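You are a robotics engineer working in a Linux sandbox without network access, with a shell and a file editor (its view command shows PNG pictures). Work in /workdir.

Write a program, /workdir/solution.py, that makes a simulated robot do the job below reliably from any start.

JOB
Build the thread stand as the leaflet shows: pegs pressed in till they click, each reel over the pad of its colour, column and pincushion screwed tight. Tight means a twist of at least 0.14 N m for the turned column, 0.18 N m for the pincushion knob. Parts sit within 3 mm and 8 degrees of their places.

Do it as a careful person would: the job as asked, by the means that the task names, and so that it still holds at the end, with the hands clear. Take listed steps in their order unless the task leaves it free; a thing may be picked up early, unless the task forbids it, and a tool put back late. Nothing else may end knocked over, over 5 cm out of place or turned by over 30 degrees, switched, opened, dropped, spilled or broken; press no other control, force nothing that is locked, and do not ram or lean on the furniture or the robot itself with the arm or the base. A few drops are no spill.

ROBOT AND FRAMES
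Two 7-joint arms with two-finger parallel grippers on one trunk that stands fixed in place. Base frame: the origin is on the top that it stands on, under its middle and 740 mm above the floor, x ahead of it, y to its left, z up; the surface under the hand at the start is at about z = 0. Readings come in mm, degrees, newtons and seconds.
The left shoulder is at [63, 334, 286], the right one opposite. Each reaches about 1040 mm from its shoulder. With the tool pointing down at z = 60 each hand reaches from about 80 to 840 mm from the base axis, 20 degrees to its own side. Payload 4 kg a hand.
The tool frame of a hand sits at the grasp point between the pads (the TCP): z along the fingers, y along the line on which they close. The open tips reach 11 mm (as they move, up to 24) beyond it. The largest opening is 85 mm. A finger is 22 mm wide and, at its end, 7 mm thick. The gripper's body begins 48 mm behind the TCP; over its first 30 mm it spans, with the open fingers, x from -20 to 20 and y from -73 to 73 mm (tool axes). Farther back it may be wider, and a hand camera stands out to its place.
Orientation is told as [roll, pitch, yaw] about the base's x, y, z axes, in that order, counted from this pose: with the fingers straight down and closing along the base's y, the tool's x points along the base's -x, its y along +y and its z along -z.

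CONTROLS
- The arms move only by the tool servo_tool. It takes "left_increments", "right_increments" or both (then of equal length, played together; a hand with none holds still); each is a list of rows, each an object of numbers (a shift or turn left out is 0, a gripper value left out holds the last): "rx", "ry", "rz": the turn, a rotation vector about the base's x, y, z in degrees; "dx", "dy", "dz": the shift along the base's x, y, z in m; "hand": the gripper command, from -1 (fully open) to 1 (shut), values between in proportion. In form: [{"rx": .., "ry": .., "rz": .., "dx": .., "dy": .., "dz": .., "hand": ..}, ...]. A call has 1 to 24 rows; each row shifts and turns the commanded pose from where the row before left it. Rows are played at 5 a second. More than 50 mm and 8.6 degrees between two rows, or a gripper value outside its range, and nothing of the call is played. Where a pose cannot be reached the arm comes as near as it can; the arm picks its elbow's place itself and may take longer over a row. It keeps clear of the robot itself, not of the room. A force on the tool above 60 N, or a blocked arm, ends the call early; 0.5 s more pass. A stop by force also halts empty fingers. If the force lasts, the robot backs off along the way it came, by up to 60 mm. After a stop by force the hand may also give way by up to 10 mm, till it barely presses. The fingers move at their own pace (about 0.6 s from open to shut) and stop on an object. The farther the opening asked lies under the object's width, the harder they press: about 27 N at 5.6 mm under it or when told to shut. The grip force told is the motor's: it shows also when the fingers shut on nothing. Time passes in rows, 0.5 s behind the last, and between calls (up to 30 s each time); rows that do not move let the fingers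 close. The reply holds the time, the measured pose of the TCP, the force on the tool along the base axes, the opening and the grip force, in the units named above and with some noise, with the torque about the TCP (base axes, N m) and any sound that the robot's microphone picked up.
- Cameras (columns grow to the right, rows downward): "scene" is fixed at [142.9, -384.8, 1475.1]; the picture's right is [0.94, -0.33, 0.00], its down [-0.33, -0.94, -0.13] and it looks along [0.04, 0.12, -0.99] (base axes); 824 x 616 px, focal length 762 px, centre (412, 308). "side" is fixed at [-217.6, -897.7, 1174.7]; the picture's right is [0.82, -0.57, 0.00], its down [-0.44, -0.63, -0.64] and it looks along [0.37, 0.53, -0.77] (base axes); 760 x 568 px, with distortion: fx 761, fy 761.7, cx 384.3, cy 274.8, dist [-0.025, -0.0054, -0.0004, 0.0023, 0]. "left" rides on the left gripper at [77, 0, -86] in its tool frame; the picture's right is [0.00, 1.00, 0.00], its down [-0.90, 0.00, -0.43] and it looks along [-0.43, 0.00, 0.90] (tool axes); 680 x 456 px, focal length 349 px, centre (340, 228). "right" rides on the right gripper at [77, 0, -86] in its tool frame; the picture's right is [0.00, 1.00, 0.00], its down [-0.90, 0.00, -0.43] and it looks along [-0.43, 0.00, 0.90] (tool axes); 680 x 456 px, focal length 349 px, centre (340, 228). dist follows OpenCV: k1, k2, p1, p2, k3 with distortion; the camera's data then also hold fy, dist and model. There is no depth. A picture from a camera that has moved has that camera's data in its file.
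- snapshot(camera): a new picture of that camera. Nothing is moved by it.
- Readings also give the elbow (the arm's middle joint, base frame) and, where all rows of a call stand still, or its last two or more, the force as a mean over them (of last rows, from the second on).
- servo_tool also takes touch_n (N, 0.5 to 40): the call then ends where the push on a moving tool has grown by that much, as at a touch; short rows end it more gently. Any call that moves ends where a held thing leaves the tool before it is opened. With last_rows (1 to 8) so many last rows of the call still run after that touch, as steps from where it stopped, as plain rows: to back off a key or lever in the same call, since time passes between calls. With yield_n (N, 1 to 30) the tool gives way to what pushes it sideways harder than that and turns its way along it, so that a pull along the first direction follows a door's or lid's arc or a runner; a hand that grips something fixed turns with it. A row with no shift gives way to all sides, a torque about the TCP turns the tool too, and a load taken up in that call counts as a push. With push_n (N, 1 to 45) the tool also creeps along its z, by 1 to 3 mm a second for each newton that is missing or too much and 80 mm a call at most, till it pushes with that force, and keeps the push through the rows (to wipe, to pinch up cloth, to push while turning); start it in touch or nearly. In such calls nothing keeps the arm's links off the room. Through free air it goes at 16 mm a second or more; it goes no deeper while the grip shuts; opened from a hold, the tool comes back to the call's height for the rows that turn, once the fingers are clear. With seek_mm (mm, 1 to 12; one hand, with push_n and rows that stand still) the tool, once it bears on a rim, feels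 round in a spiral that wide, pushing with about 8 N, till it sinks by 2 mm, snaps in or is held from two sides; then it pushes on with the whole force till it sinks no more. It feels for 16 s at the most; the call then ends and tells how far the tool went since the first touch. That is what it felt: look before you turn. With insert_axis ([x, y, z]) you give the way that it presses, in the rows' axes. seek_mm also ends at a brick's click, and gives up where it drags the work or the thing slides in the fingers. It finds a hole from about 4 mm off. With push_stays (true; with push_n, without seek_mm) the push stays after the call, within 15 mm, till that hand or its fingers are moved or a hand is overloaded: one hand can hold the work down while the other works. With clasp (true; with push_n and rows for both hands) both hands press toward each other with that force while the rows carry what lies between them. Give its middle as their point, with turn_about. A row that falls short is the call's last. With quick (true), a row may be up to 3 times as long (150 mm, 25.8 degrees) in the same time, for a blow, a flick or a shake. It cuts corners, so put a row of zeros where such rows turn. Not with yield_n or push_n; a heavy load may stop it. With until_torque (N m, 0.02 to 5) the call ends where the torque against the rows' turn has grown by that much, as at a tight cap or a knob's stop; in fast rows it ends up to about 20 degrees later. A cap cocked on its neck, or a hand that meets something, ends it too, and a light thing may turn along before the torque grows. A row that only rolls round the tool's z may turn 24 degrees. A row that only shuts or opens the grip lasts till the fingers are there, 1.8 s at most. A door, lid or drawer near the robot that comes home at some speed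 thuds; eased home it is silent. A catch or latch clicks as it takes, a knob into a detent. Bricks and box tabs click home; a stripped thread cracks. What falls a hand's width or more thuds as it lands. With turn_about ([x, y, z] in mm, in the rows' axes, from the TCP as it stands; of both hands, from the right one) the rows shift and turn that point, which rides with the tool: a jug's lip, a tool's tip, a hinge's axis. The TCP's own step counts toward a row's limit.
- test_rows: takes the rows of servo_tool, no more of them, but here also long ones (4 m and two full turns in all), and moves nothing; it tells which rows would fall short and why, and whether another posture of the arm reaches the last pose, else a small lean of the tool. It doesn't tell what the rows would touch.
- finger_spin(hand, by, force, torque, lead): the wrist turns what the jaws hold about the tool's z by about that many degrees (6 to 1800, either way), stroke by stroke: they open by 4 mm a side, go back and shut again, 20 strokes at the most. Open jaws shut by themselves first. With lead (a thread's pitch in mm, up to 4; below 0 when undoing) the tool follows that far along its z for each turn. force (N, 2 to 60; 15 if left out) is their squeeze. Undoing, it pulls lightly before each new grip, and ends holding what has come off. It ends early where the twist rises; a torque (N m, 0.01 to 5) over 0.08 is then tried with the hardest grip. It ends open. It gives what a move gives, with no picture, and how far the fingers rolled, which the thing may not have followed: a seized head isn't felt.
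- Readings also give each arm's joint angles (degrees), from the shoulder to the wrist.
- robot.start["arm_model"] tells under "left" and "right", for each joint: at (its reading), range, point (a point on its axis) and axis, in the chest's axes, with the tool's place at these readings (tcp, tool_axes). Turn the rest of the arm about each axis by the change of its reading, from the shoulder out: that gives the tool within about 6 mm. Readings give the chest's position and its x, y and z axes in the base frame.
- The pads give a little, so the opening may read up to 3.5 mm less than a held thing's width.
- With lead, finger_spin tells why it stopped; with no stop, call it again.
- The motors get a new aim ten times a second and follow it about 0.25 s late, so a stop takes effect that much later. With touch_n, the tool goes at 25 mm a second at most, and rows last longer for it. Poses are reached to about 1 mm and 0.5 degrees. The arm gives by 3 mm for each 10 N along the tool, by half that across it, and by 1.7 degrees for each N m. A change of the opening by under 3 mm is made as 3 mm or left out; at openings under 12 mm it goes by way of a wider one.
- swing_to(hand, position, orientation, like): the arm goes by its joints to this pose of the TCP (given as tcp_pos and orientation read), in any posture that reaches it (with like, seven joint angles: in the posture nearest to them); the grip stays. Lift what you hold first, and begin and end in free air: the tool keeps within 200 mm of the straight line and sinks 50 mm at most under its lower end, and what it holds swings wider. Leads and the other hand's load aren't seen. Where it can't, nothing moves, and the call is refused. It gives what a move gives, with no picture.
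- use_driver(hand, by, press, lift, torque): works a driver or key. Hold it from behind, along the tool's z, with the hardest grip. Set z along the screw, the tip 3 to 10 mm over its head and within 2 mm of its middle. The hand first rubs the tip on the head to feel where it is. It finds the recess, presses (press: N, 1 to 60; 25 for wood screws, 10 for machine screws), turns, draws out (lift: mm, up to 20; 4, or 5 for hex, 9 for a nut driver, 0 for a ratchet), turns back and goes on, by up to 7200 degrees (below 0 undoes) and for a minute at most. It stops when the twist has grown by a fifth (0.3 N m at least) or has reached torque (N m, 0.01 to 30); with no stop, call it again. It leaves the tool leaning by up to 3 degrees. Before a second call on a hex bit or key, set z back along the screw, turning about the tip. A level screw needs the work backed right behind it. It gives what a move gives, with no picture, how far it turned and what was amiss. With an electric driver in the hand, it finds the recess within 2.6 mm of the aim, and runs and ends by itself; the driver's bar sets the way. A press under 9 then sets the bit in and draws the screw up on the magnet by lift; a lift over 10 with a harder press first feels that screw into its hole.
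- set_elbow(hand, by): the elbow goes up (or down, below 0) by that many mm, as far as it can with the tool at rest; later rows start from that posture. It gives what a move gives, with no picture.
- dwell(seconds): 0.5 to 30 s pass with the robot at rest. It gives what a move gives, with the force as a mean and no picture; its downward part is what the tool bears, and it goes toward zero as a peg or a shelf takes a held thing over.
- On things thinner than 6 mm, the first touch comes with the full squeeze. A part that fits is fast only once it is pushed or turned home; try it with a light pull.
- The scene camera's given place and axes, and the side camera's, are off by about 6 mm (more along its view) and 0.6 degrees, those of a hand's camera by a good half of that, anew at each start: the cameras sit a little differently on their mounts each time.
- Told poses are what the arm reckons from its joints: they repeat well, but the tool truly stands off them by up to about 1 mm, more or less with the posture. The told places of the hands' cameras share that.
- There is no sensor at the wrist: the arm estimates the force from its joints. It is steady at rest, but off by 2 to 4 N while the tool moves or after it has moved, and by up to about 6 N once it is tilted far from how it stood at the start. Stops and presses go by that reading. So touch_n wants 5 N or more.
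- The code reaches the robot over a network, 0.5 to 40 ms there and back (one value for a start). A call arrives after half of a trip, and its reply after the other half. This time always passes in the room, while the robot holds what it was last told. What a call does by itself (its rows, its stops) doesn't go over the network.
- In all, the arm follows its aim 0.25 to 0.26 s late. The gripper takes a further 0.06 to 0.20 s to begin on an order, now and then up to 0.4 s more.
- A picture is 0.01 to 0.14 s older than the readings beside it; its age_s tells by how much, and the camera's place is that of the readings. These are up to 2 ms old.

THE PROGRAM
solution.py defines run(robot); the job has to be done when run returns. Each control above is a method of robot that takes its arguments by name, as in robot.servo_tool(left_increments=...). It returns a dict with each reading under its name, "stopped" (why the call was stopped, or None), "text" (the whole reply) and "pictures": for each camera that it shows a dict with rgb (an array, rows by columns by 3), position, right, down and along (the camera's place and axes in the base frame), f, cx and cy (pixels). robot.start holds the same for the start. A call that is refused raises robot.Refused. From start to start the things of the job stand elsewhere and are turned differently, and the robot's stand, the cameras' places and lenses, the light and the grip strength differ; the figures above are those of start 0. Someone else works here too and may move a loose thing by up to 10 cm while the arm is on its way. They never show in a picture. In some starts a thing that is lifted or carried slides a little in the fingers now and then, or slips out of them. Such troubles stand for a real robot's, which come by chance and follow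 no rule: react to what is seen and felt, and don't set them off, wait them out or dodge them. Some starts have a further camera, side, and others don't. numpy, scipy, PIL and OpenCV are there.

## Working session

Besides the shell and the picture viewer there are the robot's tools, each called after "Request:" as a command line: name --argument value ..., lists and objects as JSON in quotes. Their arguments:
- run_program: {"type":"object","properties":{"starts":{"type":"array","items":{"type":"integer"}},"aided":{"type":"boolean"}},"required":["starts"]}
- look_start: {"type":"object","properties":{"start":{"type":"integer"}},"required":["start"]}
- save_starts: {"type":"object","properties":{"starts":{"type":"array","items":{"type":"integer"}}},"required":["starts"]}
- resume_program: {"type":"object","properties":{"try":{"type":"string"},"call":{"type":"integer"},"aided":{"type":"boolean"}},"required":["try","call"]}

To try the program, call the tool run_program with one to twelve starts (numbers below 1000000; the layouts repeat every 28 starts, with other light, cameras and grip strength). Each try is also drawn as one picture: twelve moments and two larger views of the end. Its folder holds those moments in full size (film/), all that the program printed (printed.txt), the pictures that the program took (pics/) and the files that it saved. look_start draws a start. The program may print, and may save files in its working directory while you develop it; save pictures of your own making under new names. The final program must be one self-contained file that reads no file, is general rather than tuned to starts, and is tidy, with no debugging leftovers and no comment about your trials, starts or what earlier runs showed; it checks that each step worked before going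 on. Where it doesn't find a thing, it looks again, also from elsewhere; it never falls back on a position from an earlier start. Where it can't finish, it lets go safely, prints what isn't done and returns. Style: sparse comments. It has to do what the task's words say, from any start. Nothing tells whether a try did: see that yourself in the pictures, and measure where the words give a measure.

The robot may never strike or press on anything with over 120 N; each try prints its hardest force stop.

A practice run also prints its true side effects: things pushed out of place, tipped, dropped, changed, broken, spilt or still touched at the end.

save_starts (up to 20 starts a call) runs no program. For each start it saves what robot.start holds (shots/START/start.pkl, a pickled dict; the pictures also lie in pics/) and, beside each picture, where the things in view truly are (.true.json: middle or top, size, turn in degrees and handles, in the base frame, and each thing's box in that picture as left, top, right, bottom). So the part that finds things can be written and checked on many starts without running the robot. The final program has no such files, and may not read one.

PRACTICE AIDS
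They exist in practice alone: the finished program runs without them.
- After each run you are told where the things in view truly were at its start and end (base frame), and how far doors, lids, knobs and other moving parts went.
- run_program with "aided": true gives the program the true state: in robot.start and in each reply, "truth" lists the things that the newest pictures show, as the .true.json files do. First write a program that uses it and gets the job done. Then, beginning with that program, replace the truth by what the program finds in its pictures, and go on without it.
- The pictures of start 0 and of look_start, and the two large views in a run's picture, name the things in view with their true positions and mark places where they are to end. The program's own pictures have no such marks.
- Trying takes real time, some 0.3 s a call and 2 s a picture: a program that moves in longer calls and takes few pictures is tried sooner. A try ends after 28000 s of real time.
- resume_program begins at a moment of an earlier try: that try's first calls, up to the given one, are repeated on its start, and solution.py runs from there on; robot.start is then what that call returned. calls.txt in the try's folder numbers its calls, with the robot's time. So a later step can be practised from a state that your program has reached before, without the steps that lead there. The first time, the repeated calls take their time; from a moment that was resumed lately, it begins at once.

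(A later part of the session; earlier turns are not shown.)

```bash
cd /workdir/dev; cat p2b_find.py p2c_scene.py
```

```text
# ---------------------------------------------------------------- finding things

NAMES = list(MATERIALS)
CELL = 5.0
CELLS = np.moveaxis(np.mgrid[-80:640:CELL, -1000:1100:CELL, 0:1][..., 0], 0, -1)


def tones(view):
    soft = cv2.resize(view.rgb.astype(np.float32), view.clear.shape[::-1], interpolation=cv2.INTER_AREA) + 4
    return np.log(soft[..., 0] / soft[..., 1]), np.log(soft[..., 2] / soft[..., 1]), np.log(soft.mean(2))


def note_tints(view):
    """Counts the tints of the ground before the robot, from which the camera's cast follows."""
    a, b, _ = tones(view)
    ground = view.below(0)
    front = view.clear & (abs(ground[..., 0] - 220) < 200) & (abs(ground[..., 1]) < 450)
    view.eye.tints += np.histogram2d(a[front], b[front], 160, [[-0.8, 0.8]] * 2)[0]


def cast(eye):
    mass = np.sqrt(ndimage.gaussian_filter(eye.tints, 1.5))
    votes = sum(weight * ndimage.shift(mass, -100 * np.array(MATERIALS[name][:2]), order=1)
                for name, weight in (('table', 1.5), ('tray', 1), ('wood', 1)))[45:115, 45:115]
    return (np.array(np.unravel_index(votes.argmax(), votes.shape)) - 34.5) / 100


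def likelihoods(view):
    a, b, light = tones(view)
    a, b = (tone - np.float32(shift) for tone, shift in zip((a, b), cast(view.eye)))
    table = view.clear & (np.hypot(a - MATERIALS['table'][0], b - MATERIALS['table'][1]) < 0.03)
    if table.sum() > 1000:
        view.eye.level = np.median(light[table])
    light -= view.eye.level
    for a0, b0, light0, rich, hue, bright in MATERIALS.values():
        cos, sin = (float(f(np.arctan2(b0, a0))) for f in (np.cos, np.sin))
        da, db = a - a0, b - b0
        far = ((da * cos + db * sin) / rich) ** 2 + ((db * cos - da * sin) / hue) ** 2 + ((light - light0) / bright) ** 2
        yield (1 + far / 6) ** -4.5 / (rich * hue * bright) + 0.5


def labels(view):
    if view.labels is None:
        view.labels, best = np.zeros(view.clear.shape, np.uint8), 0
        for number, chance in enumerate(likelihoods(view)):
            view.labels[chance > best] = number
            best = np.maximum(best, chance)
    return view.labels


def odds(view, ground):
    """For each material and pixel, tenths of the log odds that it shows this material and not the ground."""
    if view.odds is None:
        chances = np.array([chance.astype(np.float16) for chance in likelihoods(view)])
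        table, tray, wood = (chances[NAMES.index(name)] for name in ('table', 'tray', 'wood'))
        bare = np.maximum(np.maximum(table, tray), wood * ground.on_board('wood', view.below(BOARD_TOP), 6))
        other = 0.8 * bare.astype(np.float32) + 0.2 * chances.mean(0, np.float32)
        view.odds = np.array([(10 * np.clip(np.log(chance / other), -2, 3) * view.clear).astype(np.int8) for chance in chances])
    return view.odds


def explain(things, views, ground):
    """Takes the colours of known things out of the odds, so that nothing else is found in them."""
    for view, thing in itertools.product(views, things):
        row, column = np.nonzero(view.silhouette([thing.cloud()], 5))
        shown = odds(view, ground)[:, row, column]
        own = np.maximum(shown[np.unique(thing.shape.patches[3])].max(0), 0)
        view.odds[:, row, column] = np.maximum(shown - own, np.minimum(shown, -3))


class Ground:
    """The table's side edges, the leaflet's lower edge and the two boards, as the views show them.

    The edges also keep what was seen earlier, and stay within any wall that a hand has felt.
    """

    def __init__(self, views, earlier=None):
        votes, seen = np.zeros((len(NAMES), *CELLS.shape[:2])), np.zeros(CELLS.shape[:2])
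        for view in views:
            cells = view.cells(view.project(CELLS + UP * BOARD_TOP / 2))
            votes += view.clear[cells] & (labels(view)[cells] == np.arange(len(NAMES))[:, None, None])
            seen += view.clear[cells]
        share = dict(zip(NAMES, votes / np.maximum(seen, 1)))
        x, y = CELLS[:, 0, 0], CELLS[0, :, 1]
        counts = dict(zip(NAMES, votes[:, (x > 40) & (x < 340)].sum(1)))
        table = counts['table'] > 2.3 * (counts['steel'] + counts['white'] + counts['white pad']) + 12
        strips, _ = ndimage.label(ndimage.binary_closing(ndimage.binary_opening(table, np.ones(4)) | (abs(y) < 380), np.ones(65)))
        span = [*y[strips == strips[y == 0]], *((earlier.right, earlier.left) if earlier else ())]
        self.felt = earlier.felt if earlier else [-np.inf, np.inf]
        self.right, self.left = np.clip([min(span), max(span)], *self.felt)
        inside = (CELLS[..., 1] > self.right) & (CELLS[..., 1] < self.left)
        self.boards = {}
        for name in ('tray', 'wood'):
            mask = ndimage.binary_fill_holes(ndimage.binary_closing(inside & (share[name] > 0.4), np.ones((3, 3))))
            patches, count = ndimage.label(ndimage.binary_opening(mask, np.ones((10, 10))))
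            if count:
                patch = CELLS[patches == 1 + np.bincount(patches.ravel())[1:].argmax()]
                middle, size, turn = cv2.minAreaRect(patch[:, :2].astype(np.float32))
                self.boards[name] = np.array(middle), np.array(size) / 2 + CELL / 2, about(UP, turn)[:2, :2]
        paper = ndimage.binary_closing(share['white pad'] + share['white'] + share['steel'] > 0.5, np.ones((1, 9)))
        rows = x[((paper & inside & (abs(CELLS[..., 1] - self.middle()) < 300)).sum(1) * CELL > 150) & (x > 250)]
        self.far = max(self.corners()[:, 0].max(), rows.min() - 25 if len(rows) else 0)

    def corners(self):
        signs = np.array([[1, 1], [1, -1], [-1, 1], [-1, -1]])
        return np.concatenate([middle + (signs * half) @ axes.T for middle, half, axes in self.boards.values()] or [[[300, 0]]])

    def middle(self):
        return self.corners()[:, 1].mean()

    def on_board(self, name, points, margin):
        if name not in self.boards:
            return np.zeros(points.shape[:-1], bool)
        middle, half, axes = self.boards[name]
        return (abs((points[..., :2] - middle) @ axes) < half + margin).all(-1)

    def height(self, points, margin=4.0):
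        return BOARD_TOP * (self.on_board('tray', points, margin) | self.on_board('wood', points, margin))

    def holds(self, points, margin=0.0):
        y = points[..., 1]
        return (points[..., 0] < self.far + 25 - margin) & (y > self.right + margin) & (y < self.left - margin)

    def spots(self):
        """Places on the bare table, away from its edges and the boards."""
        cells = CELLS[::5, ::5].reshape(-1, 3)
        return cells[self.holds(cells, 80) & (self.height(cells, 40) == 0) & (cells[:, 0] > 80)]


def evidence(things, view, ground, shifts, others=()):
    """The things' patches that the view shows: their area, and their summed odds at each shift along the ground."""
    place = view.camera()[0]
    columns = []
    for thing in things:
        points, normals, areas, materials = thing.shape.patches
        axes = frame(thing.axis)
        points = thing.base + points @ axes.T
        facing = (unit(place - points) * (normals @ axes.T)).sum(1)
        columns.append([column[facing > 0.1] for column in (points, areas * facing, materials)])
    points, areas, materials = (np.concatenate(column) for column in zip(*columns))
    seen = view.sees(points, [*things, *others])
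    middle = things[0].middle
    row, column = view.cells(view.project(points[seen]) + (view.project(middle + shifts) - view.project(middle))[:, None])
    return areas[seen].sum(), odds(view, ground)[materials[seen], row, column] @ areas[seen] / 10


def best_views(views, point, others, most=4):
    """The nearest views that show the point."""
    probes = point + 12 * np.concatenate([flat(np.arange(4) * 90.0), [UP]])
    shown = [(view.sees(probes, others).mean() / np.linalg.norm(view.camera()[0] - point), i) for i, view in enumerate(views)]
    return [views[i] for worth, i in sorted(shown, reverse=True)[:most] if worth > 0]


def likeness(things, views, ground, others=()):
    """The mean odds over what the views show of the things, and that area."""
    area, total = np.sum([[area, total[0]] for area, total in
                          (evidence(things, view, ground, np.zeros((1, 3)), others) for view in views)], 0)
    return total / max(area, 1.0), area / len(views)


def seeds(shape, views, ground, others, most):
    """Places where the views show the shape's chief material."""
    found, region = np.zeros(CELLS.shape[:2]), ground.holds(CELLS, 15) & (CELLS[..., 0] > -40)
    places = CELLS[region] + UP * ground.height(CELLS[region], 0)[:, None]
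    for height in {shape.height / 2, min(shape.radius, shape.height / 2)}:
        votes, seen = 0.0, 0.5
        for view in views:
            cells = view.cells(view.project(places + UP * height))
            votes, seen = votes + np.maximum(odds(view, ground)[NAMES.index(shape.key)][cells] - 5, 0), seen + view.clear[cells]
        found[region] = np.maximum(found[region], votes / seen)
    found = ndimage.gaussian_filter(found, max(shape.radius / 2, 3) / CELL)
    for other in others:
        found[gap(CELLS, other.middle) < 0.8 * other.shape.radius * (other.shape is not DISC)] = 0
    peaks = (found == ndimage.maximum_filter(found, 5)) & (found > 1) & region
    return CELLS[peaks][np.argsort(-found[peaks])[:most]]


def candidates(postures, views, ground, others, most):
    """For each likely place the best of the postures (lists of things round the origin), the best first."""
    shape = postures[0][0].shape
    step = np.clip(shape.radius / 7, 2.0, 4.0)
    shifts = np.mgrid[-6:7, -6:7, 0:1].reshape(3, -1).T * step
    found = []
    for seed in seeds(shape, views, ground, others, most):
        seed = seed + UP * ground.height(seed, 0)
        near = [other for other in others if gap(other.middle, seed) < 160]
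        chosen = best_views(views, seed + UP * shape.height / 2, [other for other in near if other.shape is not DISC])
        options = []
        for posture in postures if chosen else []:
            things = [thing.at(thing.base + seed) for thing in posture]
            total = sum(evidence(things, view, ground, shifts, near)[1] for view in chosen) / len(chosen)
            options.append((total.max(), [thing.at(thing.base + shifts[total.argmax()]) for thing in things], chosen, near))
        found += sorted(options, key=lambda option: -option[0])[:1]
    return sorted(found, key=lambda option: -option[0])


def lying(name, shape, turn):
    """The part on its side round the origin."""
    axis = about(flat(turn), shape.lies) @ UP
    lowest = (shape.corners @ [-np.hypot(*axis[:2]), axis[2]]).min()
    return Thing(name, shape, -axis * [1, 1, 0] * shape.height / 2 - UP * lowest, axis)


def resting(name, shape):
    """The ways in which a loose part can stand or lie round the origin."""
    yield [Thing(name, shape, np.zeros(3))] + [Thing('socket', SOCKET, np.zeros(3))] * (shape is PEG)
    if shape.lies:
        yield from ([lying(name, shape, turn)] for turn in np.arange(0, 180 if shape.reversible else 360, 15.0))


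def refine(things, views, others, shift=3.0, rise=2.0, tilt=8.0):
    """Fits a part, and whatever stands upright with it, to the edges."""
    part, axes = things[0], frame(things[0].axis)

    def build(x):
        axis = unit(part.axis + axes[:, :2] @ np.radians(x[3:]))
        return [part.at(part.middle + x[:3] - axis * part.shape.height / 2, axis)] + [t.at(t.base + x[:3]) for t in things[1:]]

    x, _, support = fit(build, [shift, shift, rise, tilt, tilt], views, others, slack=shift)
    return build(x), support


def best_refit(part, view, others):
    """Fits a loose part in a close view; a reel or the dish may turn out to lean on something."""
    thing = part[0]
    guesses = [part]
    if thing.shape is DISH or (thing.shape in REELS.values() and thing.tilt < 50):
        lean = 7.0 if thing.shape is DISH else 13.0
        axes = [UP, *(about(flat(turn), lean) @ UP for turn in (0.0, 90.0, 180.0, 270.0))]
        guesses += [[thing.at(thing.middle - axis * thing.shape.height / 2, axis)] for axis in axes]
    fits = [refine(refine(guess, [view], others, 4.0, 1.5, 4.0)[0], [view], others, 1.5, 1.0, 2.0) for guess in guesses]
    return max(fits, key=lambda entry: entry[1] + 0.03 * (entry is fits[0]))


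def fit_held(held, view, touched=False):
    """Where the part lies between the pads, allowing that it may have slid down; a touch has settled how far."""
    down, pads = -unit(view.pose[1][2] * [1, 0, 1]), UP * (tip_reach(held.shape.width) - 10)
    fits = []
    for slide in (0,) if touched else (0, 4, 8, 12, 17, -4):
        def build(x):
            turn = about(SIDEWAYS, x[3])
            shift = np.cross(down, SIDEWAYS) * x[0] + SIDEWAYS * x[1] + down * (slide + x[2])
            return [held.at(pads + turn @ (held.base - pads) + shift, turn @ held.axis).carried(view.pose)]

        x, _, support = fit(build, [2.0 if touched else 1.0, 0.4, 0.6 if touched else 1.5, 2.0], [view])
        fits.append((support - 0.04 * (slide != 0), build(x)[0].relative(view.pose)))
    return max(fits, key=lambda entry: entry[0])[1]


def fit_height(thing, view, others, span):
    """How high a part sits on its upright axis, and the support for that."""
    fits = []
    for lift in np.arange(0, span + 1, 4.0):
        x, _, support = fit(lambda x: [thing.at(thing.base + UP * lift + x)], [0.4, 0.4, 2.0], [view], others, 2.0)
        fits.append((thing.at(thing.base + UP * lift + x), support))
    return max(fits, key=lambda entry: entry[1] + 0.04 * (entry is fits[0]))


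def sightings(name, shape, views, ground, others, most=6):
    """The places that show such a part in colour and outline, the clearest first: its things, views and neighbours."""
    found = []
    for _, things, chosen, near in candidates(list(resting(name, shape)), views, ground, others, most):
        things, support = refine(things, chosen, near)
        like, area = likeness(things, chosen, ground, near)
        if support > (0.55 if shape is PEG else 0.45) and like > 0:
            found.append((support * (like + 0.5) * np.sqrt(area * len(chosen)), things, chosen, near))
    return distinct([entry[1:] for entry in sorted(found, key=lambda entry: -entry[0])])


def distinct(found):
    kept = []
    for entry in found:
        part = entry[0][0]
        if all(gap(part.middle, other[0][0].middle) > part.shape.radius + 8 for other in kept):
            kept.append(entry)
    return kept


def sort_reels(colours, views, ground, others):
    """The reels of these colours; each colour goes to the reel that it suits best, given the rest."""
    found = distinct([entry for c in colours for entry in sightings(c + ' reel', REELS[c], views, ground, others)])
    reels = [[Thing(c + ' reel', REELS[c], things[0].base, things[0].axis) for c in colours] for things, _, _ in found]
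    likes = np.array([[likeness([reel], chosen, ground, near)[0] for reel in row] for row, (_, chosen, near) in zip(reels, found)])
    pairs = zip(*linear_sum_assignment(likes, maximize=True)) if found else []
    return [reels[i][k] for i, k in pairs if likes[i, k] > max(0, likes[i].max() - 0.3)]


# ---------------------------------------------------------------- the scene

class Step:
    """A part and its pad (None: the middle); the heights at which it enters, comes to rest and is home."""

    def __init__(self, name, shape, pad, entry, rest, home=None, twist=None):
        self.name, self.shape, self.pad = name, shape, pad
        self.entry, self.rest, self.home, self.twist = entry, rest, home or rest, twist

    def __str__(self):
        return f'peg in the {self.pad} pad' if self.shape is PEG else self.name

    def on(self, foot, height):
        return Thing(self.name, self.shape, foot.place(self.pad) + UP * height)


# The leaflet's order; within a stage it is free.
STAGES = ([Step('peg', PEG, c, PAD_TOP, FOOT_TOP) for c in COLOURS],
          [Step(c + ' reel', REELS[c], c, 90.0, PAD_TOP) for c in COLOURS],
          [Step('column', COLUMN, None, STUD_TOP, 27.0, FOOT_TOP, twist=0.25)],
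          [Step('dish', DISH, None, 131.0, 107.0)],
          [Step('knob', KNOB, None, 131.0, 130.0, 123.0, twist=0.35)])
STEPS = [step for stage in STAGES for step in stage]


class Scene:
    """Where things are believed to be. A loose part is a list: the part, then its socket if it has one."""

    def __init__(self):
        self.ground = self.foot = None
        self.loose, self.sockets, self.mounted = [], [], {}

    def stand(self, foot=None, without=None):
        foot = foot or self.foot
        return foot.pieces() + [step.on(foot, height) for step, height in self.mounted.items() if step is not without]

    def things(self, without=None):
        everything = self.stand() + self.sockets + [thing for part in self.loose for thing in part]
        return [thing for thing in everything if thing is not without]

    def near(self, thing, reach=170):
        return [other for other in self.things(thing) if gap(other.middle, thing.middle) < reach]

    def find_foot(self, views):
        postures = [self.stand(Foot([0, 0, 0], turn)) for turn in np.arange(0, 360, 10.0)]
        for _, things, chosen, _ in candidates(postures, views, self.ground, [], 2)[:1]:
            if likeness(things, chosen, self.ground)[0] > 0.7:
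                self.foot = Foot(things[0].base, heading(things[1].base - things[0].base))
                for slack in (7.0, 3.0):
                    self.fit_foot(chosen, slack=slack)
                return True
        return False

    def fit_foot(self, views, others=(), slack=4.0, eye=None, without=None):
        """Corrects the foot's place, and the camera's if its eye is given; False if the foot is not there."""
        def foot(x):
            return Foot(self.foot.base + [x[0], x[1], 0], self.foot.turn + x[2])

        spread = [slack] * 3 + ([3, 3, 7, 0.35, 0.35, 0.35] if eye else [])
        x, _, support = fit(lambda x: self.stand(foot(x), without), spread, views, others, slack, trimmed=bool(eye))
        if support > 0.5:
            self.foot = foot(x)
            if eye:
                eye.trim = eye.trim + x[3:]
        return support > 0.5

    def find_parts(self, views, wanted):
        """Looks for the loose parts of the wanted names."""
        self.loose, known = [], self.stand()
        explain(known, views, self.ground)

        def keep(parts):
            for part in parts:
                self.loose.append(part)
                known.extend(part)
                explain(part, views, self.ground)

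        def look_for(name, shape):
            count = wanted.count(name)
            keep([entry[0] for entry in (sightings(name, shape, views, self.ground, known, count + 5) if count else [])[:count]])

        for name, shape in (('dish', DISH), ('knob', KNOB), ('column', COLUMN)):
            look_for(name, shape)
        keep([[reel] for reel in sort_reels([c for c in COLOURS if c + ' reel' in wanted], views, self.ground, known)])
        look_for('peg', PEG)
```

```bash
cd /workdir/dev; cat p4_plan.py
```

```text
# ---------------------------------------------------------------- planning

SPINS = np.arange(0.0, 360.0, 15.0)
LYING_SPINS = (0.0, 15.0, 165.0, 180.0, 195.0, 345.0)
LEAFLET_SLOPE = 0.5


class Room:
    """What one arm has to keep clear of: the ground, the things and the rest of the robot."""

    def __init__(self, arm, ground, robot, things):
        self.arm, self.ground, self.robot = arm, ground, np.concatenate(robot)
        self.things = np.concatenate([thing.cloud() for thing in things])

    def clearance(self, pose, opening, closing_to=None, held=None):
        """The least room that the hand, and what it holds, has left after the margins."""
        p, R = pose
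        boxes = hand_boxes(opening, closing_to)
        corners = p + box_corners([boxes[0] * [1, 0, 1] - boxes[1] * [0, 1, 0], boxes[1]]) @ R.T
        rest = corners[1:].reshape(-1, 3)
        tips = p + np.mgrid[-11:12:11, -1:2:2, 0:1].reshape(3, -1).T @ np.diag([1, boxes[1][0, 1], 0]) @ R.T + boxes[1][0, 2] * R[:, 2]
        room = [10 * (tips[:, 2] - self.ground.height(tips) - 0.8).min() + 2, (rest[:, 2] - self.ground.height(rest, 30)).min() - 2,
                self.inside(corners.reshape(-1, 3))]
        for cloud, margin in ((self.things, np.array([2.5, 3, 4, 5, 6, 8, 7, 8])), (self.robot, 10)):
            local = (cloud - p) @ R
            local = local[(abs(local[:, :2]) < 140).all(1) & (local[:, 2] < 60)]
            if len(local):
                room.append((box_distance(local, boxes) - margin).min())
        if held is not None:
            load = held.carried(pose)
            local = (np.concatenate([self.things, self.robot]) - load.middle) @ frame(load.axis)
            out = np.maximum([np.hypot(*local[:, :2].T) - load.shape.radius, abs(local[:, 2]) - load.shape.height / 2], 0)
            room += [np.hypot(*out).min() - 8, load.cloud()[:, 2].min() - BOARD_TOP - 6]
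        return min(room)

    def inside(self, points, radius=0.0):
        """The least distance to the side walls and the leaflet's slope."""
        g = self.ground
        far = g.far + LEAFLET_SLOPE * np.minimum(points[..., 2], 300) - points[..., 0]
        return min(far.min(), points[..., 1].min() - g.right - 10, g.left - 10 - points[..., 1].max()) - radius

    def fits(self, poses):
        """Whether the joints allow the poses, one after the other, with the links inside the room."""
        p, R = (np.array(column) for column in zip(*poses))
        q, elbow, wrist = self.arm.posture(p, R)
        return (np.isfinite(self.arm.strain(p, R)).all() and (abs(np.diff(q, axis=0)) < 60).all()
                and self.inside(np.stack([elbow, wrist]), 45) > 0)

    def route(self, a, b, opening, held=None):
        """A free way from a to b: across at the lowest height that will do, else by a detour; None if there is none."""
        ends = [(pose[0], min(self.clearance(pose, opening, held=held) - 0.5, 0)) for pose in (a, b)]

        def free(poses):
            margins = (min(8, *(least + np.linalg.norm(pose[0] - p) / 5 for p, least in ends)) for pose in poses)
            return self.fits(poses) and all(self.clearance(pose, opening, held=held) > margin for pose, margin in zip(poses, margins))

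        def through(stops):
            legs = [self.arm.arc(p, q) for p, q in zip(stops, stops[1:])]
            return [pose for leg in legs for pose in leg + leg[-1:]][:-1]

        if ends[1][1] < -2:
            return None
        first = max(min(a[0][2], 220), b[0][2])
        for height in np.arange(first, first + 90, 22):
            stops = [(np.append(pose[0][:2], height), pose[1]) for pose in (a, b)]
            legs = [Arm.line(a, stops[0]), self.arm.arc(*stops), Arm.line(stops[1], b)]
            if height < 311 and all(free(leg) for leg in legs):
                return [pose for leg in legs for pose in leg + leg[-1:]][:-1]
        stops = self.detour(a, b, lambda p, q: free(self.arm.arc(p, q)))
        return stops and through(stops)

    def detour(self, a, b, joined):
        """Stops between a and b, found by growing branches from both ends toward easy postures."""
        chance, trees = np.random.default_rng(0), ([[a]], [[b]])
        for k in range(240):
            tree, facing = trees[k % 2], trees[1 - k % 2]
            branch = tree[chance.integers(len(tree))]
            v = self.arm.polar(branch[-1])
            v += (np.array([430, v[1], 215, 0, 0, v[5]]) - v) * chance.random(6) * 0.8 + chance.normal(size=6) * [35, 9, 20, 6, 6, 20]
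            stop = self.arm.from_polar(v)
            if v[2] < 310 and joined(branch[-1], stop):
                tree.append(branch + [stop])
                for other in (facing[0], facing[chance.integers(len(facing))]):
                    if joined(stop, other[-1]):
                        return (tree[-1] + other[::-1])[::1 - 2 * (k % 2)]
        return None

    def shaft(self, pose, way, length, opening, closing_to=None):
        """The clearance along a straight approach that ends at the pose; below zero if it is not free."""
        poses = [(pose[0] + way * s, pose[1]) for s in np.linspace(0, length, int(length / 22) + 2)]
        room = self.clearance(pose, opening, closing_to)
        if room < 0 or not self.fits(poses):
            return -1.0
        return min([room] + [self.clearance(q, opening) for q in poses[1:]])

    def placings(self, held, target):
        """Free poses that put the held part where the target is, with their costs and spins, the easiest first."""
        found = []
        for spin in SPINS if target.tilt < 50 else LYING_SPINS:
            pose = set_down(held, target, spin)
            cost = float(self.arm.strain(*pose)) + abs(self.arm.posture(*pose)[0][6]) / 300
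            if np.isfinite(cost) and pose[1][2, 2] < -0.4:
                room = self.shaft(pose, UP, rise(held), Grasp.opening(held.shape), held.shape.width)
                if room >= 0:
                    found.append((cost + np.exp(-room / 4), spin, pose))
        return sorted(found, key=lambda entry: entry[0])

    def grasps(self, thing, leans, seats, skews=(None,), most=24):
        """Free grasps with their costs and poses, roughly the easiest first."""
        found, arm, down = [], self.arm, thing.tilt > 50
        flips = (False, True) if thing.shape.reversible and down else (False,)
        leans = sorted({side * lean for side in (1, -1) for lean in leans})
        for choice in itertools.product(flips, seats, LYING_SPINS if down else SPINS, leans, skews):
            grasp = Grasp(arm, thing, *choice)
            pose, bite = grasp.reach(thing, self.ground)
            if pose[1][2, 2] < -0.4 and bite > min(thing.shape.width / 3, 4):
                cost = float(arm.strain(*pose)) + abs(arm.posture(*pose)[0][6]) / 300 + angle(-pose[1][:, 2], UP) / 100
                cost += 3 * abs(pose[1][2, 1]) + abs(abs(grasp.lean) - 45) / 50 if down else abs(grasp.lean) / 25
                if np.isfinite(cost):
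                    found.append((cost + abs(grasp.skew) / 20, grasp, pose))
        free, counts = [], collections.Counter()
        for cost, grasp, pose in sorted(found, key=lambda entry: entry[0]):
            if len(free) < most and counts[grasp.lean, grasp.seat] < 4:
                room = self.shaft(pose, Grasp.way(pose), rise(thing), grasp.gape, thing.shape.width)
                if room >= 0:
                    counts[grasp.lean, grasp.seat] += 1
                    free.append((cost + np.exp(-room / 4), grasp, pose))
        return free

    def transfers(self, grasps, thing, targets, most=8):
        """The grasps that serve a target, each with its best target and their joint cost."""
        found, options = [], {}
        for cost, grasp, pose in grasps:
            key = grasp.lean, grasp.seat
            if key not in options:
                held = grasp.hold(thing, pose)
                options[key] = [(option, target) for target in targets for option in self.placings(held, target)[:4]]
            if options[key]:
                costs = [option[0] + np.linalg.norm(rotvec(option[2][1] @ pose[1].T)) / 300 for option, _ in options[key]]
                found.append((cost + min(costs), grasp, options[key][int(np.argmin(costs))][1]))
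                if len(found) >= most:
                    break
        return found


class Grasp:
    """A way to take a part: where along its axis, the turn about that axis, and the tool's lean from it.

    With a skew the jaws open no wider than needed, stand askew to a lying part and turn it as they shut.
    """

    def __init__(self, arm, thing, flip, seat, spin, lean, skew):
        self.arm, self.flip, self.seat, self.spin, self.lean, self.skew = arm, flip, seat, spin, lean, skew or 0
        self.axes = frame(self.orient(thing).axis) @ about(UP, spin)
        self.gape = self.opening(thing.shape) if skew is None else thing.shape.width + 8 + 0.55 * abs(skew)

    def orient(self, thing):
        return thing.flipped() if self.flip else thing

    def reach(self, thing, ground):
        """The hand's pose, kept off the ground and the dish's floor, and how far the pads then overlap the axis."""
        thing = self.orient(thing)
        shape, tip = thing.shape, tip_reach(thing.shape.width)
        R = about(UP, self.skew) @ align(self.axes[:, 2], thing.axis) @ self.axes @ about(SIDEWAYS, -self.lean) @ DOWNWARD
        p = thing.base + thing.axis * self.seat - R[:, 2] * (tip - 12)
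        spread = np.linspace(shape.width / 2, self.gape / 2 + 8, 3)
        tips = p + np.array([[x, side * y, tip] for x in (-11, 11) for side in (-1, 1) for y in spread]) @ R.T
        back = max((ground.height(tips) + 1.0 - tips[:, 2]).max() / max(-R[2, 2], 0.3), 0)
        if shape is DISH:
            back = max(back, (4.5 - (tips - thing.base) @ thing.axis).max())
        lean = np.radians(abs(self.lean))
        bite = (12 - back) * np.sin(lean) + 11 * abs(np.cos(lean)) if thing.tilt > 50 else 12 - back
        return (p - R[:, 2] * back, R), bite

    def pose(self, thing, ground):
        return self.reach(thing, ground)[0]

    def hold(self, thing, pose):
        """The part in the tool's axes, once the jaws have centred it."""
        part = self.orient(thing).relative(pose)
        axis = unit(part.axis * [1, 0, 1])
        return part.at((part.base + part.axis * self.seat) * [1, 0, 1] - axis * self.seat, axis)

    @staticmethod
    def opening(shape):
        return shape.width + (18 if shape is KNOB else 13)

    @staticmethod
    def way(pose):
        """The direction from which the open fingers come: from above, along their faces."""
        y = pose[1][:, 1]
        return unit(UP - y * y[2])


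def rise(thing):
    """How far above its grasp the hand looks at a part, and lifts it to."""
    return 75.0 if thing.shape in (PEG, COLUMN) else 65.0


def set_down(held, target, spin):
    """The pose that puts the held part where the target is, with the hand turned by spin about the part."""
    R = frame(target.axis) @ about(UP, spin) @ DOWNWARD @ align(held.axis, -UP)
    return target.base - R @ held.base, R
```

```bash
cd /workdir/dev; cat p5_job.py
```

```text
# ---------------------------------------------------------------- the job

INNER_STATIONS = ((360, 280, 0), (305, 280, 0), (360, 90, -15), (230, 90, -15))
OUTER_STATIONS = ((340, 500, 15), (200, 560, 10))
SURVEY_CHANGES = ((0, 0, 310, 0), (-25, -45, 265, 25), (-10, -20, 270, -25))
TOUCH = 7.0
SETBACKS = 6


class Job:
    def __init__(self, robot):
        self.link, self.scene = Link(robot), Scene()
        self.arms = [Arm(self.link, name) for name in ('left', 'right')]
        self.eyes = {arm: Eye() for arm in self.arms}
        self.done, self.failed_grasps = [], set()
        self.surveys, self.lost = 0, True

    # ------------------------------------------------------------ moving and looking

    def other(self, arm):
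        return self.arms[arm is self.arms[0]]

    def parking(self, arm):
        wall = self.scene.ground.left if arm.side > 0 else -self.scene.ground.right
        turn = arm.side * np.degrees(np.arcsin(np.clip((wall - abs(arm.shoulder[1]) - 110) / 385, -0.15, 0.8)))
        return upright(arm.shoulder * [1, 1, 0] + 280 * flat(turn) + UP * 270, turn)

    def room(self, arm, without=None):
        other = self.other(arm)
        things = self.scene.things(without)
        return Room(arm, self.scene.ground, trunk(self.arms) + other.body(self.parking(other)), things)

    def park(self, arm):
        if not arm.parked:
            opening = None if arm.held else 14.0
            arm.travel(self.route(arm, self.parking(arm), opening) or arm.arc(arm.aim, self.parking(arm)), opening)
            arm.straighten()
            arm.parked = True

    def route(self, arm, pose, opening=None):
        width = arm.held.shape.width if arm.held else max(arm.opening, opening or 0)
        return self.room(arm).route(arm.aim, pose, width, arm.held)

    def go(self, arm, pose, opening=None, onward=()):
        """Travels to the pose, if there is a free way there and the arm can follow it and the onward poses."""
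        self.park(self.other(arm))
        arm.straighten()
        poses = self.route(arm, pose, opening)
        if poses is None or not arm.can_follow(poses + list(onward)):
            return False
        arm.travel(poses, opening)
        return True

    def look(self, arm):
        picture = self.link.call('snapshot', camera=arm.name)['pictures'][arm.name]
        bodies = trunk(self.arms) + self.other(arm).body() + [thing.cloud() for thing in self.load(arm)]
        return View(picture, self.eyes[arm], arm.pose, float(arm.read('width')), bodies)

    @staticmethod
    def load(arm):
        return [arm.held.carried(arm.pose)] if arm.held else []

    def unfold(self):
        """Brings both hands before their shoulders, the outer one first."""
        for arm in sorted(self.arms, key=lambda arm: -arm.side * arm.pose[0][1]):
            rest = upright([360, 280 * arm.side, 310], 0)
            p, R = arm.aim
            arm.follow(arm.line(arm.aim, (np.array([min(p[0], 370), p[1], 310]), R)))
            turn = heading(rest[0] - arm.shoulder) - heading(arm.aim[0] - arm.shoulder)
            arm.follow(arm.arc(arm.aim, (rest[0], about(UP, turn) @ R)))
            arm.swing(rest)

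    def sweep(self, arm, stations):
        dx, dy, height, roll = SURVEY_CHANGES[self.surveys % len(SURVEY_CHANGES)]
        views = []
        if stations and arm.aim[0][2] < height - 1:
            arm.travel(arm.line(arm.aim, arm.shifted(UP * (min(height, 270) - arm.aim[0][2]))))
        for x, y, turn in stations:
            pose = upright([x + dx, arm.side * (y + dy), height], arm.side * turn + roll)
            if np.isfinite(arm.strain(*pose)):
                arm.straighten()
                arm.travel(arm.arc(arm.aim, pose), None if arm.held else JAW_SPAN)
                views.append(self.look(arm))
                note_tints(views[-1])
        return views

    def survey(self):
        """Looks over the whole table and finds the foot and every part that is still loose."""
        scene, views = self.scene, []
        for arm in sorted(self.arms, key=lambda arm: arm.parked):
            views += self.sweep(arm, INNER_STATIONS[::-1])
        scene.ground = Ground(views, scene.ground)
        for arm, wall in zip(self.arms, (scene.ground.left, -scene.ground.right)):
            try:
                views += self.sweep(arm, [(x, min(y, wall - 140), turn) for x, y, turn in OUTER_STATIONS if wall > 560])
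            except Stopped:
                scene.ground.felt[arm.side > 0] = arm.pose[0][1] + 60 * arm.side
                raise
        scene.ground = Ground(views, scene.ground)
        self.surveys += 1
        if not scene.find_foot(views):
            raise Trouble('the foot is not to be seen')
        for arm in self.arms:
            if not self.eyes[arm].trim.any():
                self.calibrate(arm)
        wanted = [step.name for step in STEPS if step not in scene.mounted]
        for arm in self.arms:
            if arm.held:
                wanted.remove(arm.held.name)
        scene.find_parts(views, wanted)
        self.lost = False

    def calibrate(self, arm):
        """Learns how the hand's camera sits, from views of the foot with the hand turned three ways."""
        views, base = [], self.scene.foot.base
        outward = heading(base - arm.shoulder)
        for roll, height in ((0, 230), (-75, 170), (75, 155)):
            for out in (10, 45, 80):
                if self.go(arm, upright(base + out * flat(outward) + UP * height, outward + roll), JAW_SPAN):
                    views.append(self.look(arm))
                    break
        if len(views) < 2 or not all(self.scene.fit_foot(views, slack=slack, eye=self.eyes[arm]) for slack in (7.0, 2.0)):
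            self.eyes[arm].trim = np.zeros(6)
            raise Trouble(f'the {arm.name} camera could not be checked on the foot')

    # ------------------------------------------------------------ picking up

    def free_spots(self, thing, most=10):
        """Free places on the table, spread out, the nearest to the thing first."""
        spots = self.scene.ground.spots()
        for other in self.scene.things(thing):
            spots = spots[gap(spots, other.middle) > other.shape.radius + 70]
        chosen = []
        for spot in spots[np.argsort(gap(spots, thing.middle))]:
            if all(gap(spot, other) > 70 for other in chosen) and min(gap(spot, arm.shoulder) for arm in self.arms) > 240:
                chosen.append(spot)
        return chosen[:most]

    def resting_places(self, thing, spots):
        """The thing upright on each spot, and lying there in each direction."""
        stood = [thing.at(spot, UP) for spot in spots if thing.shape is not PEG]
        laid = [lying(thing.name, thing.shape, turn) for turn in np.arange(0, 360, 45.0) if thing.shape.lies]
        return stood, [part.at(part.base + spot + UP * 3) for spot in spots for part in laid]

    def plans(self, step, thing):
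        """Grasps with their targets: None for the stand, else a place from which the part can be taken better."""
        rooms = [self.room(arm, thing) for arm in self.arms]
        shape = thing.shape

        def grasps(thing):
            return [room.grasps(thing, (30, 45, 60) if thing.tilt > 50 else shape.leans, shape.seats[:1]) for room in rooms]

        def transfers(thing, grasps, targets):
            found = [(cost + 0.5 * grasp.arm.parked, grasp, target)
                     for room, free in zip(rooms, grasps) for cost, grasp, target in room.transfers(free, thing, targets)]
            return [entry[1:] for entry in sorted(found, key=lambda entry: entry[0])]

        def direct(thing, grasps):
            return [] if shape is KNOB and thing.tilt > 50 else transfers(thing, grasps, [step.on(self.scene.foot, step.rest)])

        usual = grasps(thing)
        yield from ((grasp, None) for grasp, _ in direct(thing, usual))
        stood, laid = self.resting_places(thing, self.free_spots(thing))
        stood = [place for place in stood if direct(place, grasps(place))]
        yield from transfers(thing, usual, stood)
        if thing.tilt > 50:
            steep = [room.grasps(thing, (30, 45, 60, 75, 90), shape.seats, (0, -18, 18, -34, 34)) for room in rooms]
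            for place in laid if any(steep) else []:
                then = grasps(place)
                if direct(place, then) or transfers(place, then, stood[:3]):
                    yield from transfers(thing, steep, [place])

    def fetch(self, step):
        """Picks up the step's part in a way that lets it be fitted."""
        for _ in range(4):
            arm, target = self.pick_up(step)
            if target is None:
                return arm
            if not self.put_down(arm, target):
                self.put_aside(arm)
        raise Trouble(f'the {step.name} does not come to lie so that it can be fitted')

    def pick_up(self, step):
        parts = [part for part in self.scene.loose if part[0].name == step.name]
        for part in sorted(parts, key=lambda part: (part[0].tilt > 50, gap(part[0].base, self.scene.foot.base))):
            for grasp, target in self.plans(step, part[0]):
                key = step, grasp.arm.name, grasp.flip, grasp.seat, grasp.spin, grasp.lean, tuple(part[0].middle // 30)
                pose = grasp.pose(part[0], self.scene.ground)
                hover = pose[0] + Grasp.way(pose) * rise(part[0]), pose[1]
                if key not in self.failed_grasps and self.go(grasp.arm, hover, grasp.gape, [pose]):
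                    self.close_in(grasp, part)
                    self.failed_grasps.add(key)
                    self.take(grasp, part)
                    self.failed_grasps.remove(key)
                    return grasp.arm, target
        self.lost = True
        raise Trouble(f'the {step.name} is ' + ('out of reach' if parts else 'not to be seen'))

    def close_in(self, grasp, part):
        """Looks at the part from just above its grasp, until the hand stands right."""
        arm, scene = grasp.arm, self.scene
        for _ in range(3):
            view, near = self.look(arm), [thing for thing in scene.near(part[0]) if thing not in part and thing.shape is not SOCKET]
            things, support = best_refit(part, view, near)
            if support < 0.5 or likeness(things, [view], scene.ground, near)[0] < 0:
                self.lost = True
                raise Trouble(f'the {part[0].name} is not where it was')
            part[:] = things
            pose = grasp.pose(part[0], scene.ground)
            hover = pose[0] + Grasp.way(pose) * rise(part[0]), pose[1]
            near_enough = np.linalg.norm(hover[0] - arm.aim[0]) < 4 and np.linalg.norm(rotvec(hover[1] @ arm.aim[1].T)) < 3
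            arm.travel(arm.line(arm.aim, hover))
            if near_enough:
                return

    def take(self, grasp, part):
        arm, thing, scene = grasp.arm, part[0], self.scene
        pose, hover = grasp.pose(thing, scene.ground), arm.aim
        self.lost = True
        if arm.follow(arm.line(arm.aim, pose), touch_n=TOUCH) and np.linalg.norm(arm.pose[0] - pose[0]) > 3:
            raise Trouble(f'the fingers met something on the way to the {thing.name}')
        arm.settle(pose, np.zeros(3), 0.5)
        if thing.shape is PEG and thing.tilt > 50 and arm.follow(arm.line(arm.aim, arm.shifted(-UP * 6), step=1.0), touch_n=5.0):
            arm.follow([arm.shifted(UP * 0.8)])
        if not arm.grips(thing.shape, arm.jaws(0.0)):
            raise Trouble(f'the fingers did not get hold of the {thing.name}')
        arm.held = grasp.hold(thing, arm.pose)
        scene.loose.remove(part)
        scene.sockets += part[1:]
        arm.travel(arm.line(arm.aim, arm.shifted(hover[0] - pose[0]), step=25.0))
        self.lost = False
        self.check_hold(arm)

    def check_hold(self, arm):
        if not arm.grips(arm.held.shape, arm.read('width')):
            name, arm.held, self.lost = arm.held.name, None, True
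            raise Trouble(f'the {name} slipped out of the fingers')

    # ------------------------------------------------------------ putting down

    def carry(self, arm, target, clearance):
        """Brings the held part over the target; returns the hand's spin about it."""
        for _, spin, pose in self.room(arm).placings(arm.held, target):
            if self.go(arm, (pose[0] + UP * clearance, pose[1]), onward=[pose]):
                self.check_hold(arm)
                return spin
        return None

    def let_go(self, arm):
        shape, arm.held = arm.held.shape, None
        arm.jaws(Grasp.opening(shape))
        arm.aim = arm.pose

    def withdraw(self, arm, height=70.0):
        arm.travel(arm.line(arm.aim, arm.shifted(Grasp.way(arm.aim) * height), step=25.0))

    def put_down(self, arm, target):
        """Sets the held part on a free place of the table, if there is a way there."""
        spin = self.carry(arm, target, 45.0)
        if spin is None:
            return False
        arm.held = fit_held(arm.held, self.look(arm))
        pose = set_down(arm.held, target, spin)
        arm.travel(arm.line(arm.aim, (pose[0] + UP * 15, pose[1])))
        arm.follow(arm.line(arm.aim, (pose[0] - UP * 6, pose[1]), step=3.0), touch_n=5.0)
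        self.check_hold(arm)
        self.let_go(arm)
        self.scene.loose.append([target.at(target.base - UP * target.cloud()[:, 2].min())])
        self.withdraw(arm)
        return True

    def put_aside(self, arm):
        thing = self.load(arm)[0]
        if not any(self.put_down(arm, place) for place in sum(self.resting_places(thing, self.free_spots(thing)), [])):
            raise GiveUp(f'there is no place for the {thing.name}')

    # ------------------------------------------------------------ fitting

    def aim_at(self, arm, step, touched):
        """Finds the foot and the held part in one picture."""
        view = self.look(arm)
        arm.held = fit_held(arm.held, view, touched)
        if not self.scene.fit_foot([view], self.load(arm)):
            self.lost = True
            raise Trouble('the foot is not where it was')

    def mount(self, arm, step):
        """Lowers the held part into its place."""
        scene = self.scene
        spin = self.carry(arm, step.on(scene.foot, step.rest), step.entry - step.rest + 25)
        if spin is None:
            self.put_aside(arm)
            raise Trouble(f'there is no way to bring the {step.name} to the stand')

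        def pose_at(height):
            return set_down(arm.held, step.on(scene.foot, height), spin)

        def height():
            return arm.held.carried(arm.pose).base[2] - scene.foot.base[2]

        def lower(to, touch):
            return arm.follow(arm.line(arm.aim, arm.shifted(UP * (to - height())), step=4.0), touch_n=touch)

        for attempt in range(4):
            self.aim_at(arm, step, attempt > 0)
            arm.travel(arm.line(arm.aim, pose_at(step.entry + 20)))
            if not lower(step.entry + 3.5, TOUCH):
                arm.settle(pose_at(step.entry + 3.5), arm.held.base)
                lower(step.rest - 3, TOUCH)
            self.check_hold(arm)
            if height() > step.entry - 3.5 and attempt >= 2 and step.shape is not KNOB:
                arm.follow([arm.aim] * 4, push_n=10.0, seek_mm=5.0, insert_axis=[0, 0, -1])
            if height() < max(step.entry - 3.5, step.rest + 2.5):
                break
            arm.held = arm.held.at(arm.held.base + arm.pose[1].T @ UP * (step.entry - 0.7 - height()))
            arm.travel(arm.line(arm.aim, arm.shifted(UP * 25)))
        else:
            self.put_aside(arm)
            raise Trouble(f'the {step} does not go in')
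        for _ in range(2):
            if height() > step.rest + 1.5:
                lower(step.rest - 3, 2 * TOUCH)
        scene.mounted[step] = step.rest

    def press(self, arm, step, force):
        """Presses the part down with the shut fingers."""
        thing = step.on(self.scene.foot, self.scene.mounted[step])
        aside, outward = 0.0 if step.shape is PEG else 12.0, heading(thing.base - arm.shoulder)
        for turn in sorted(SPINS, key=lambda turn: abs(wrap(turn - outward))):
            pose = upright(thing.top + UP * (tip_reach(0.0) + 3) + aside * flat(turn), turn)
            if self.go(arm, (pose[0] + UP * 25, pose[1]), 0.0, [pose]):
                arm.travel(arm.line(arm.aim, pose))
                arm.settle(pose, np.zeros(3), 0.5)
                arm.follow(arm.line(arm.aim, arm.shifted(-UP * 14), step=2.0), touch_n=TOUCH)
                # Under load the hand creeps away from its shoulder, which would jam a peg.
                arm.follow(arm.line(arm.aim, arm.shifted(-flat(outward) * force / 6), step=force / 72), push_n=force)
                arm.follow([arm.shifted(UP * 25)] * 2)
                arm.aim = arm.pose
                arm.travel(arm.line(arm.aim, (pose[0] + UP * 35, pose[1])), Grasp.opening(step.shape))
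                return True
        return False

    def click(self, arm, step):
        """Pushes the peg home, first as it is held, then from above."""
        if arm.held:
            if not self.link.clicked:
                arm.follow(arm.line(arm.aim, arm.shifted(-UP * 8), step=2.0))
            self.let_go(arm)
            self.withdraw(arm)
        for force in (30.0, 44.0):
            self.check_seat(arm, step)
            if self.link.clicked:
                return
            arm = next((arm for arm in (arm, self.other(arm)) if self.press(arm, step, force)), arm)
        if not self.link.clicked:
            raise Trouble(f'the {step} has not clicked')

    def regrip(self, arm, step):
        """Puts open fingers round the part, on its axis; returns the arm that could."""
        for arm in (arm, self.other(arm)):
            thing = step.on(self.scene.foot, self.scene.mounted[step])
            for turn in heading(thing.base - arm.shoulder) + np.array([0, 36, -36]):
                seat = UP * (step.shape.seats[0] + tip_reach(step.shape.width) - 12)
                pose = upright(thing.base + seat, turn)
                if self.go(arm, (pose[0] + UP * 70, pose[1]), step.shape.width + 14, [pose]):
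                    self.check_seat(arm, step)
                    pose = upright(step.on(self.scene.foot, self.scene.mounted[step]).base + seat, turn)
                    arm.travel(arm.line(arm.aim, (pose[0] + UP * 60, pose[1])))
                    if arm.follow(arm.line(arm.aim, pose), touch_n=TOUCH):
                        raise Trouble(f'the fingers met something on the way to the {step}')
                    arm.settle(pose, np.zeros(3))
                    return arm
        raise Trouble(f'the {step} cannot be reached from above')

    def screw(self, arm, step):
        """Turns the part until its twist is reached and it is seen to be down."""
        held = arm.held
        if held and (angle(held.axis, -UP) > 2 or abs(held.base[0]) > 1.2):
            self.let_go(arm)
            self.withdraw(arm)
        if not arm.held:
            arm = self.regrip(arm, step)
        arm.held, tight = None, False
        for _ in range(5):
            reply = arm.spin(by=720, lead=PITCH, torque=step.twist)
            tight = 'torque asked for' in reply['text']
            if tight:
                break
        self.withdraw(arm)
        arm.unwind()
        self.scene.mounted[step] = step.home
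        self.check_seat(arm, step)
        if not tight or self.scene.mounted[step] != step.home:
            raise Trouble(f'the {step} is not screwed tight')

    def check_seat(self, arm, step):
        """Sees that the part sits in its place, and how high."""
        scene, view = self.scene, self.look(arm)
        if not scene.fit_foot([view], [step.on(scene.foot, scene.mounted[step])], without=step):
            self.lost = True
            raise Trouble('the foot is not where it was')
        thing, support = fit_height(step.on(scene.foot, step.home), view, scene.stand(without=step), step.entry - step.home)
        if support < 0.45:
            del scene.mounted[step]
            self.lost = True
            raise Trouble(f'the {step} is not in its place')
        height = thing.base[2] - scene.foot.base[2]
        scene.mounted[step] = step.home if height < step.home + 2.8 else height

    def install(self, step):
        scene = self.scene
        arm = next((arm for arm in self.arms if arm.held), None)
        if step not in scene.mounted:
            arm = arm or self.fetch(step)
            self.link.clicked = False
            self.mount(arm, step)
        elif arm is None:
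            arm = self.view_stand(step)
        if step.shape is PEG:
            self.click(arm, step)
        elif step.twist:
            self.screw(arm, step)
        else:
            if arm.held:
                self.let_go(arm)
                self.withdraw(arm)
            self.check_seat(arm, step)
            if scene.mounted[step] != step.home:
                self.press(arm, step, 12.0)
                raise Trouble(f'the {step} is not down')

    def view_stand(self, step):
        """Brings a hand over the step's place."""
        top = step.on(self.scene.foot, step.home).top
        for arm in sorted(self.arms, key=lambda arm: arm.parked):
            if self.go(arm, upright(top + UP * 80, heading(top - arm.shoulder)), Grasp.opening(step.shape)):
                return arm
        raise Trouble('the stand cannot be reached')

    # ------------------------------------------------------------ the whole

    def recover(self):
        """Brings the hands up into free air."""
        for arm in self.arms:
            arm.aim = arm.pose
            if arm.held and not arm.grips(arm.held.shape, arm.read('width')):
                arm.held, self.lost = None, True
            if arm.aim[0][2] < 220:
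                if not arm.held and arm.read('grasp_force') > 5:
                    arm.jaws(min(float(arm.read('width')) + 12, JAW_SPAN))
                arm.follow(arm.line(arm.aim, arm.shifted(Grasp.way(arm.aim) * min(220 - arm.aim[0][2], 110)), step=25.0))
            arm.unwind()

    def build(self):
        self.unfold()
        for stage in STAGES:
            queue, setbacks = list(stage), 0
            while queue:
                step = queue[0]
                try:
                    if self.lost:
                        self.survey()
                    self.install(step)
                    self.done.append(queue.pop(0))
                    self.surveys = 0
                except (Trouble, self.link.robot.Refused) as trouble:
                    print(f'Setback: {trouble}.')
                    self.recover()
                    setbacks += 1
                    if setbacks > SETBACKS + len(stage):
                        raise GiveUp(f'the {step} could not be fitted')
                    if step not in self.scene.mounted and not any(arm.held for arm in self.arms):
                        queue.append(queue.pop(0))

    def finish(self):
        """Puts down what is still held and takes the hands away."""
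        for arm in self.arms:
            try:
                if arm.held:
                    self.put_aside(arm)
                if self.scene.foot:
                    self.park(arm)
            except (Trouble, GiveUp, self.link.robot.Refused) as trouble:
                print(f'While clearing the hands: {trouble}.')


def run(robot):
    job = Job(robot)
    try:
        job.build()
    except GiveUp as reason:
        print(f'Giving up: {reason}.')
    job.finish()
    left = [str(step) for step in STEPS if step not in job.done]
    print('Not done: ' + ', '.join(left) + '.' if left else 'The thread stand is built.')
```

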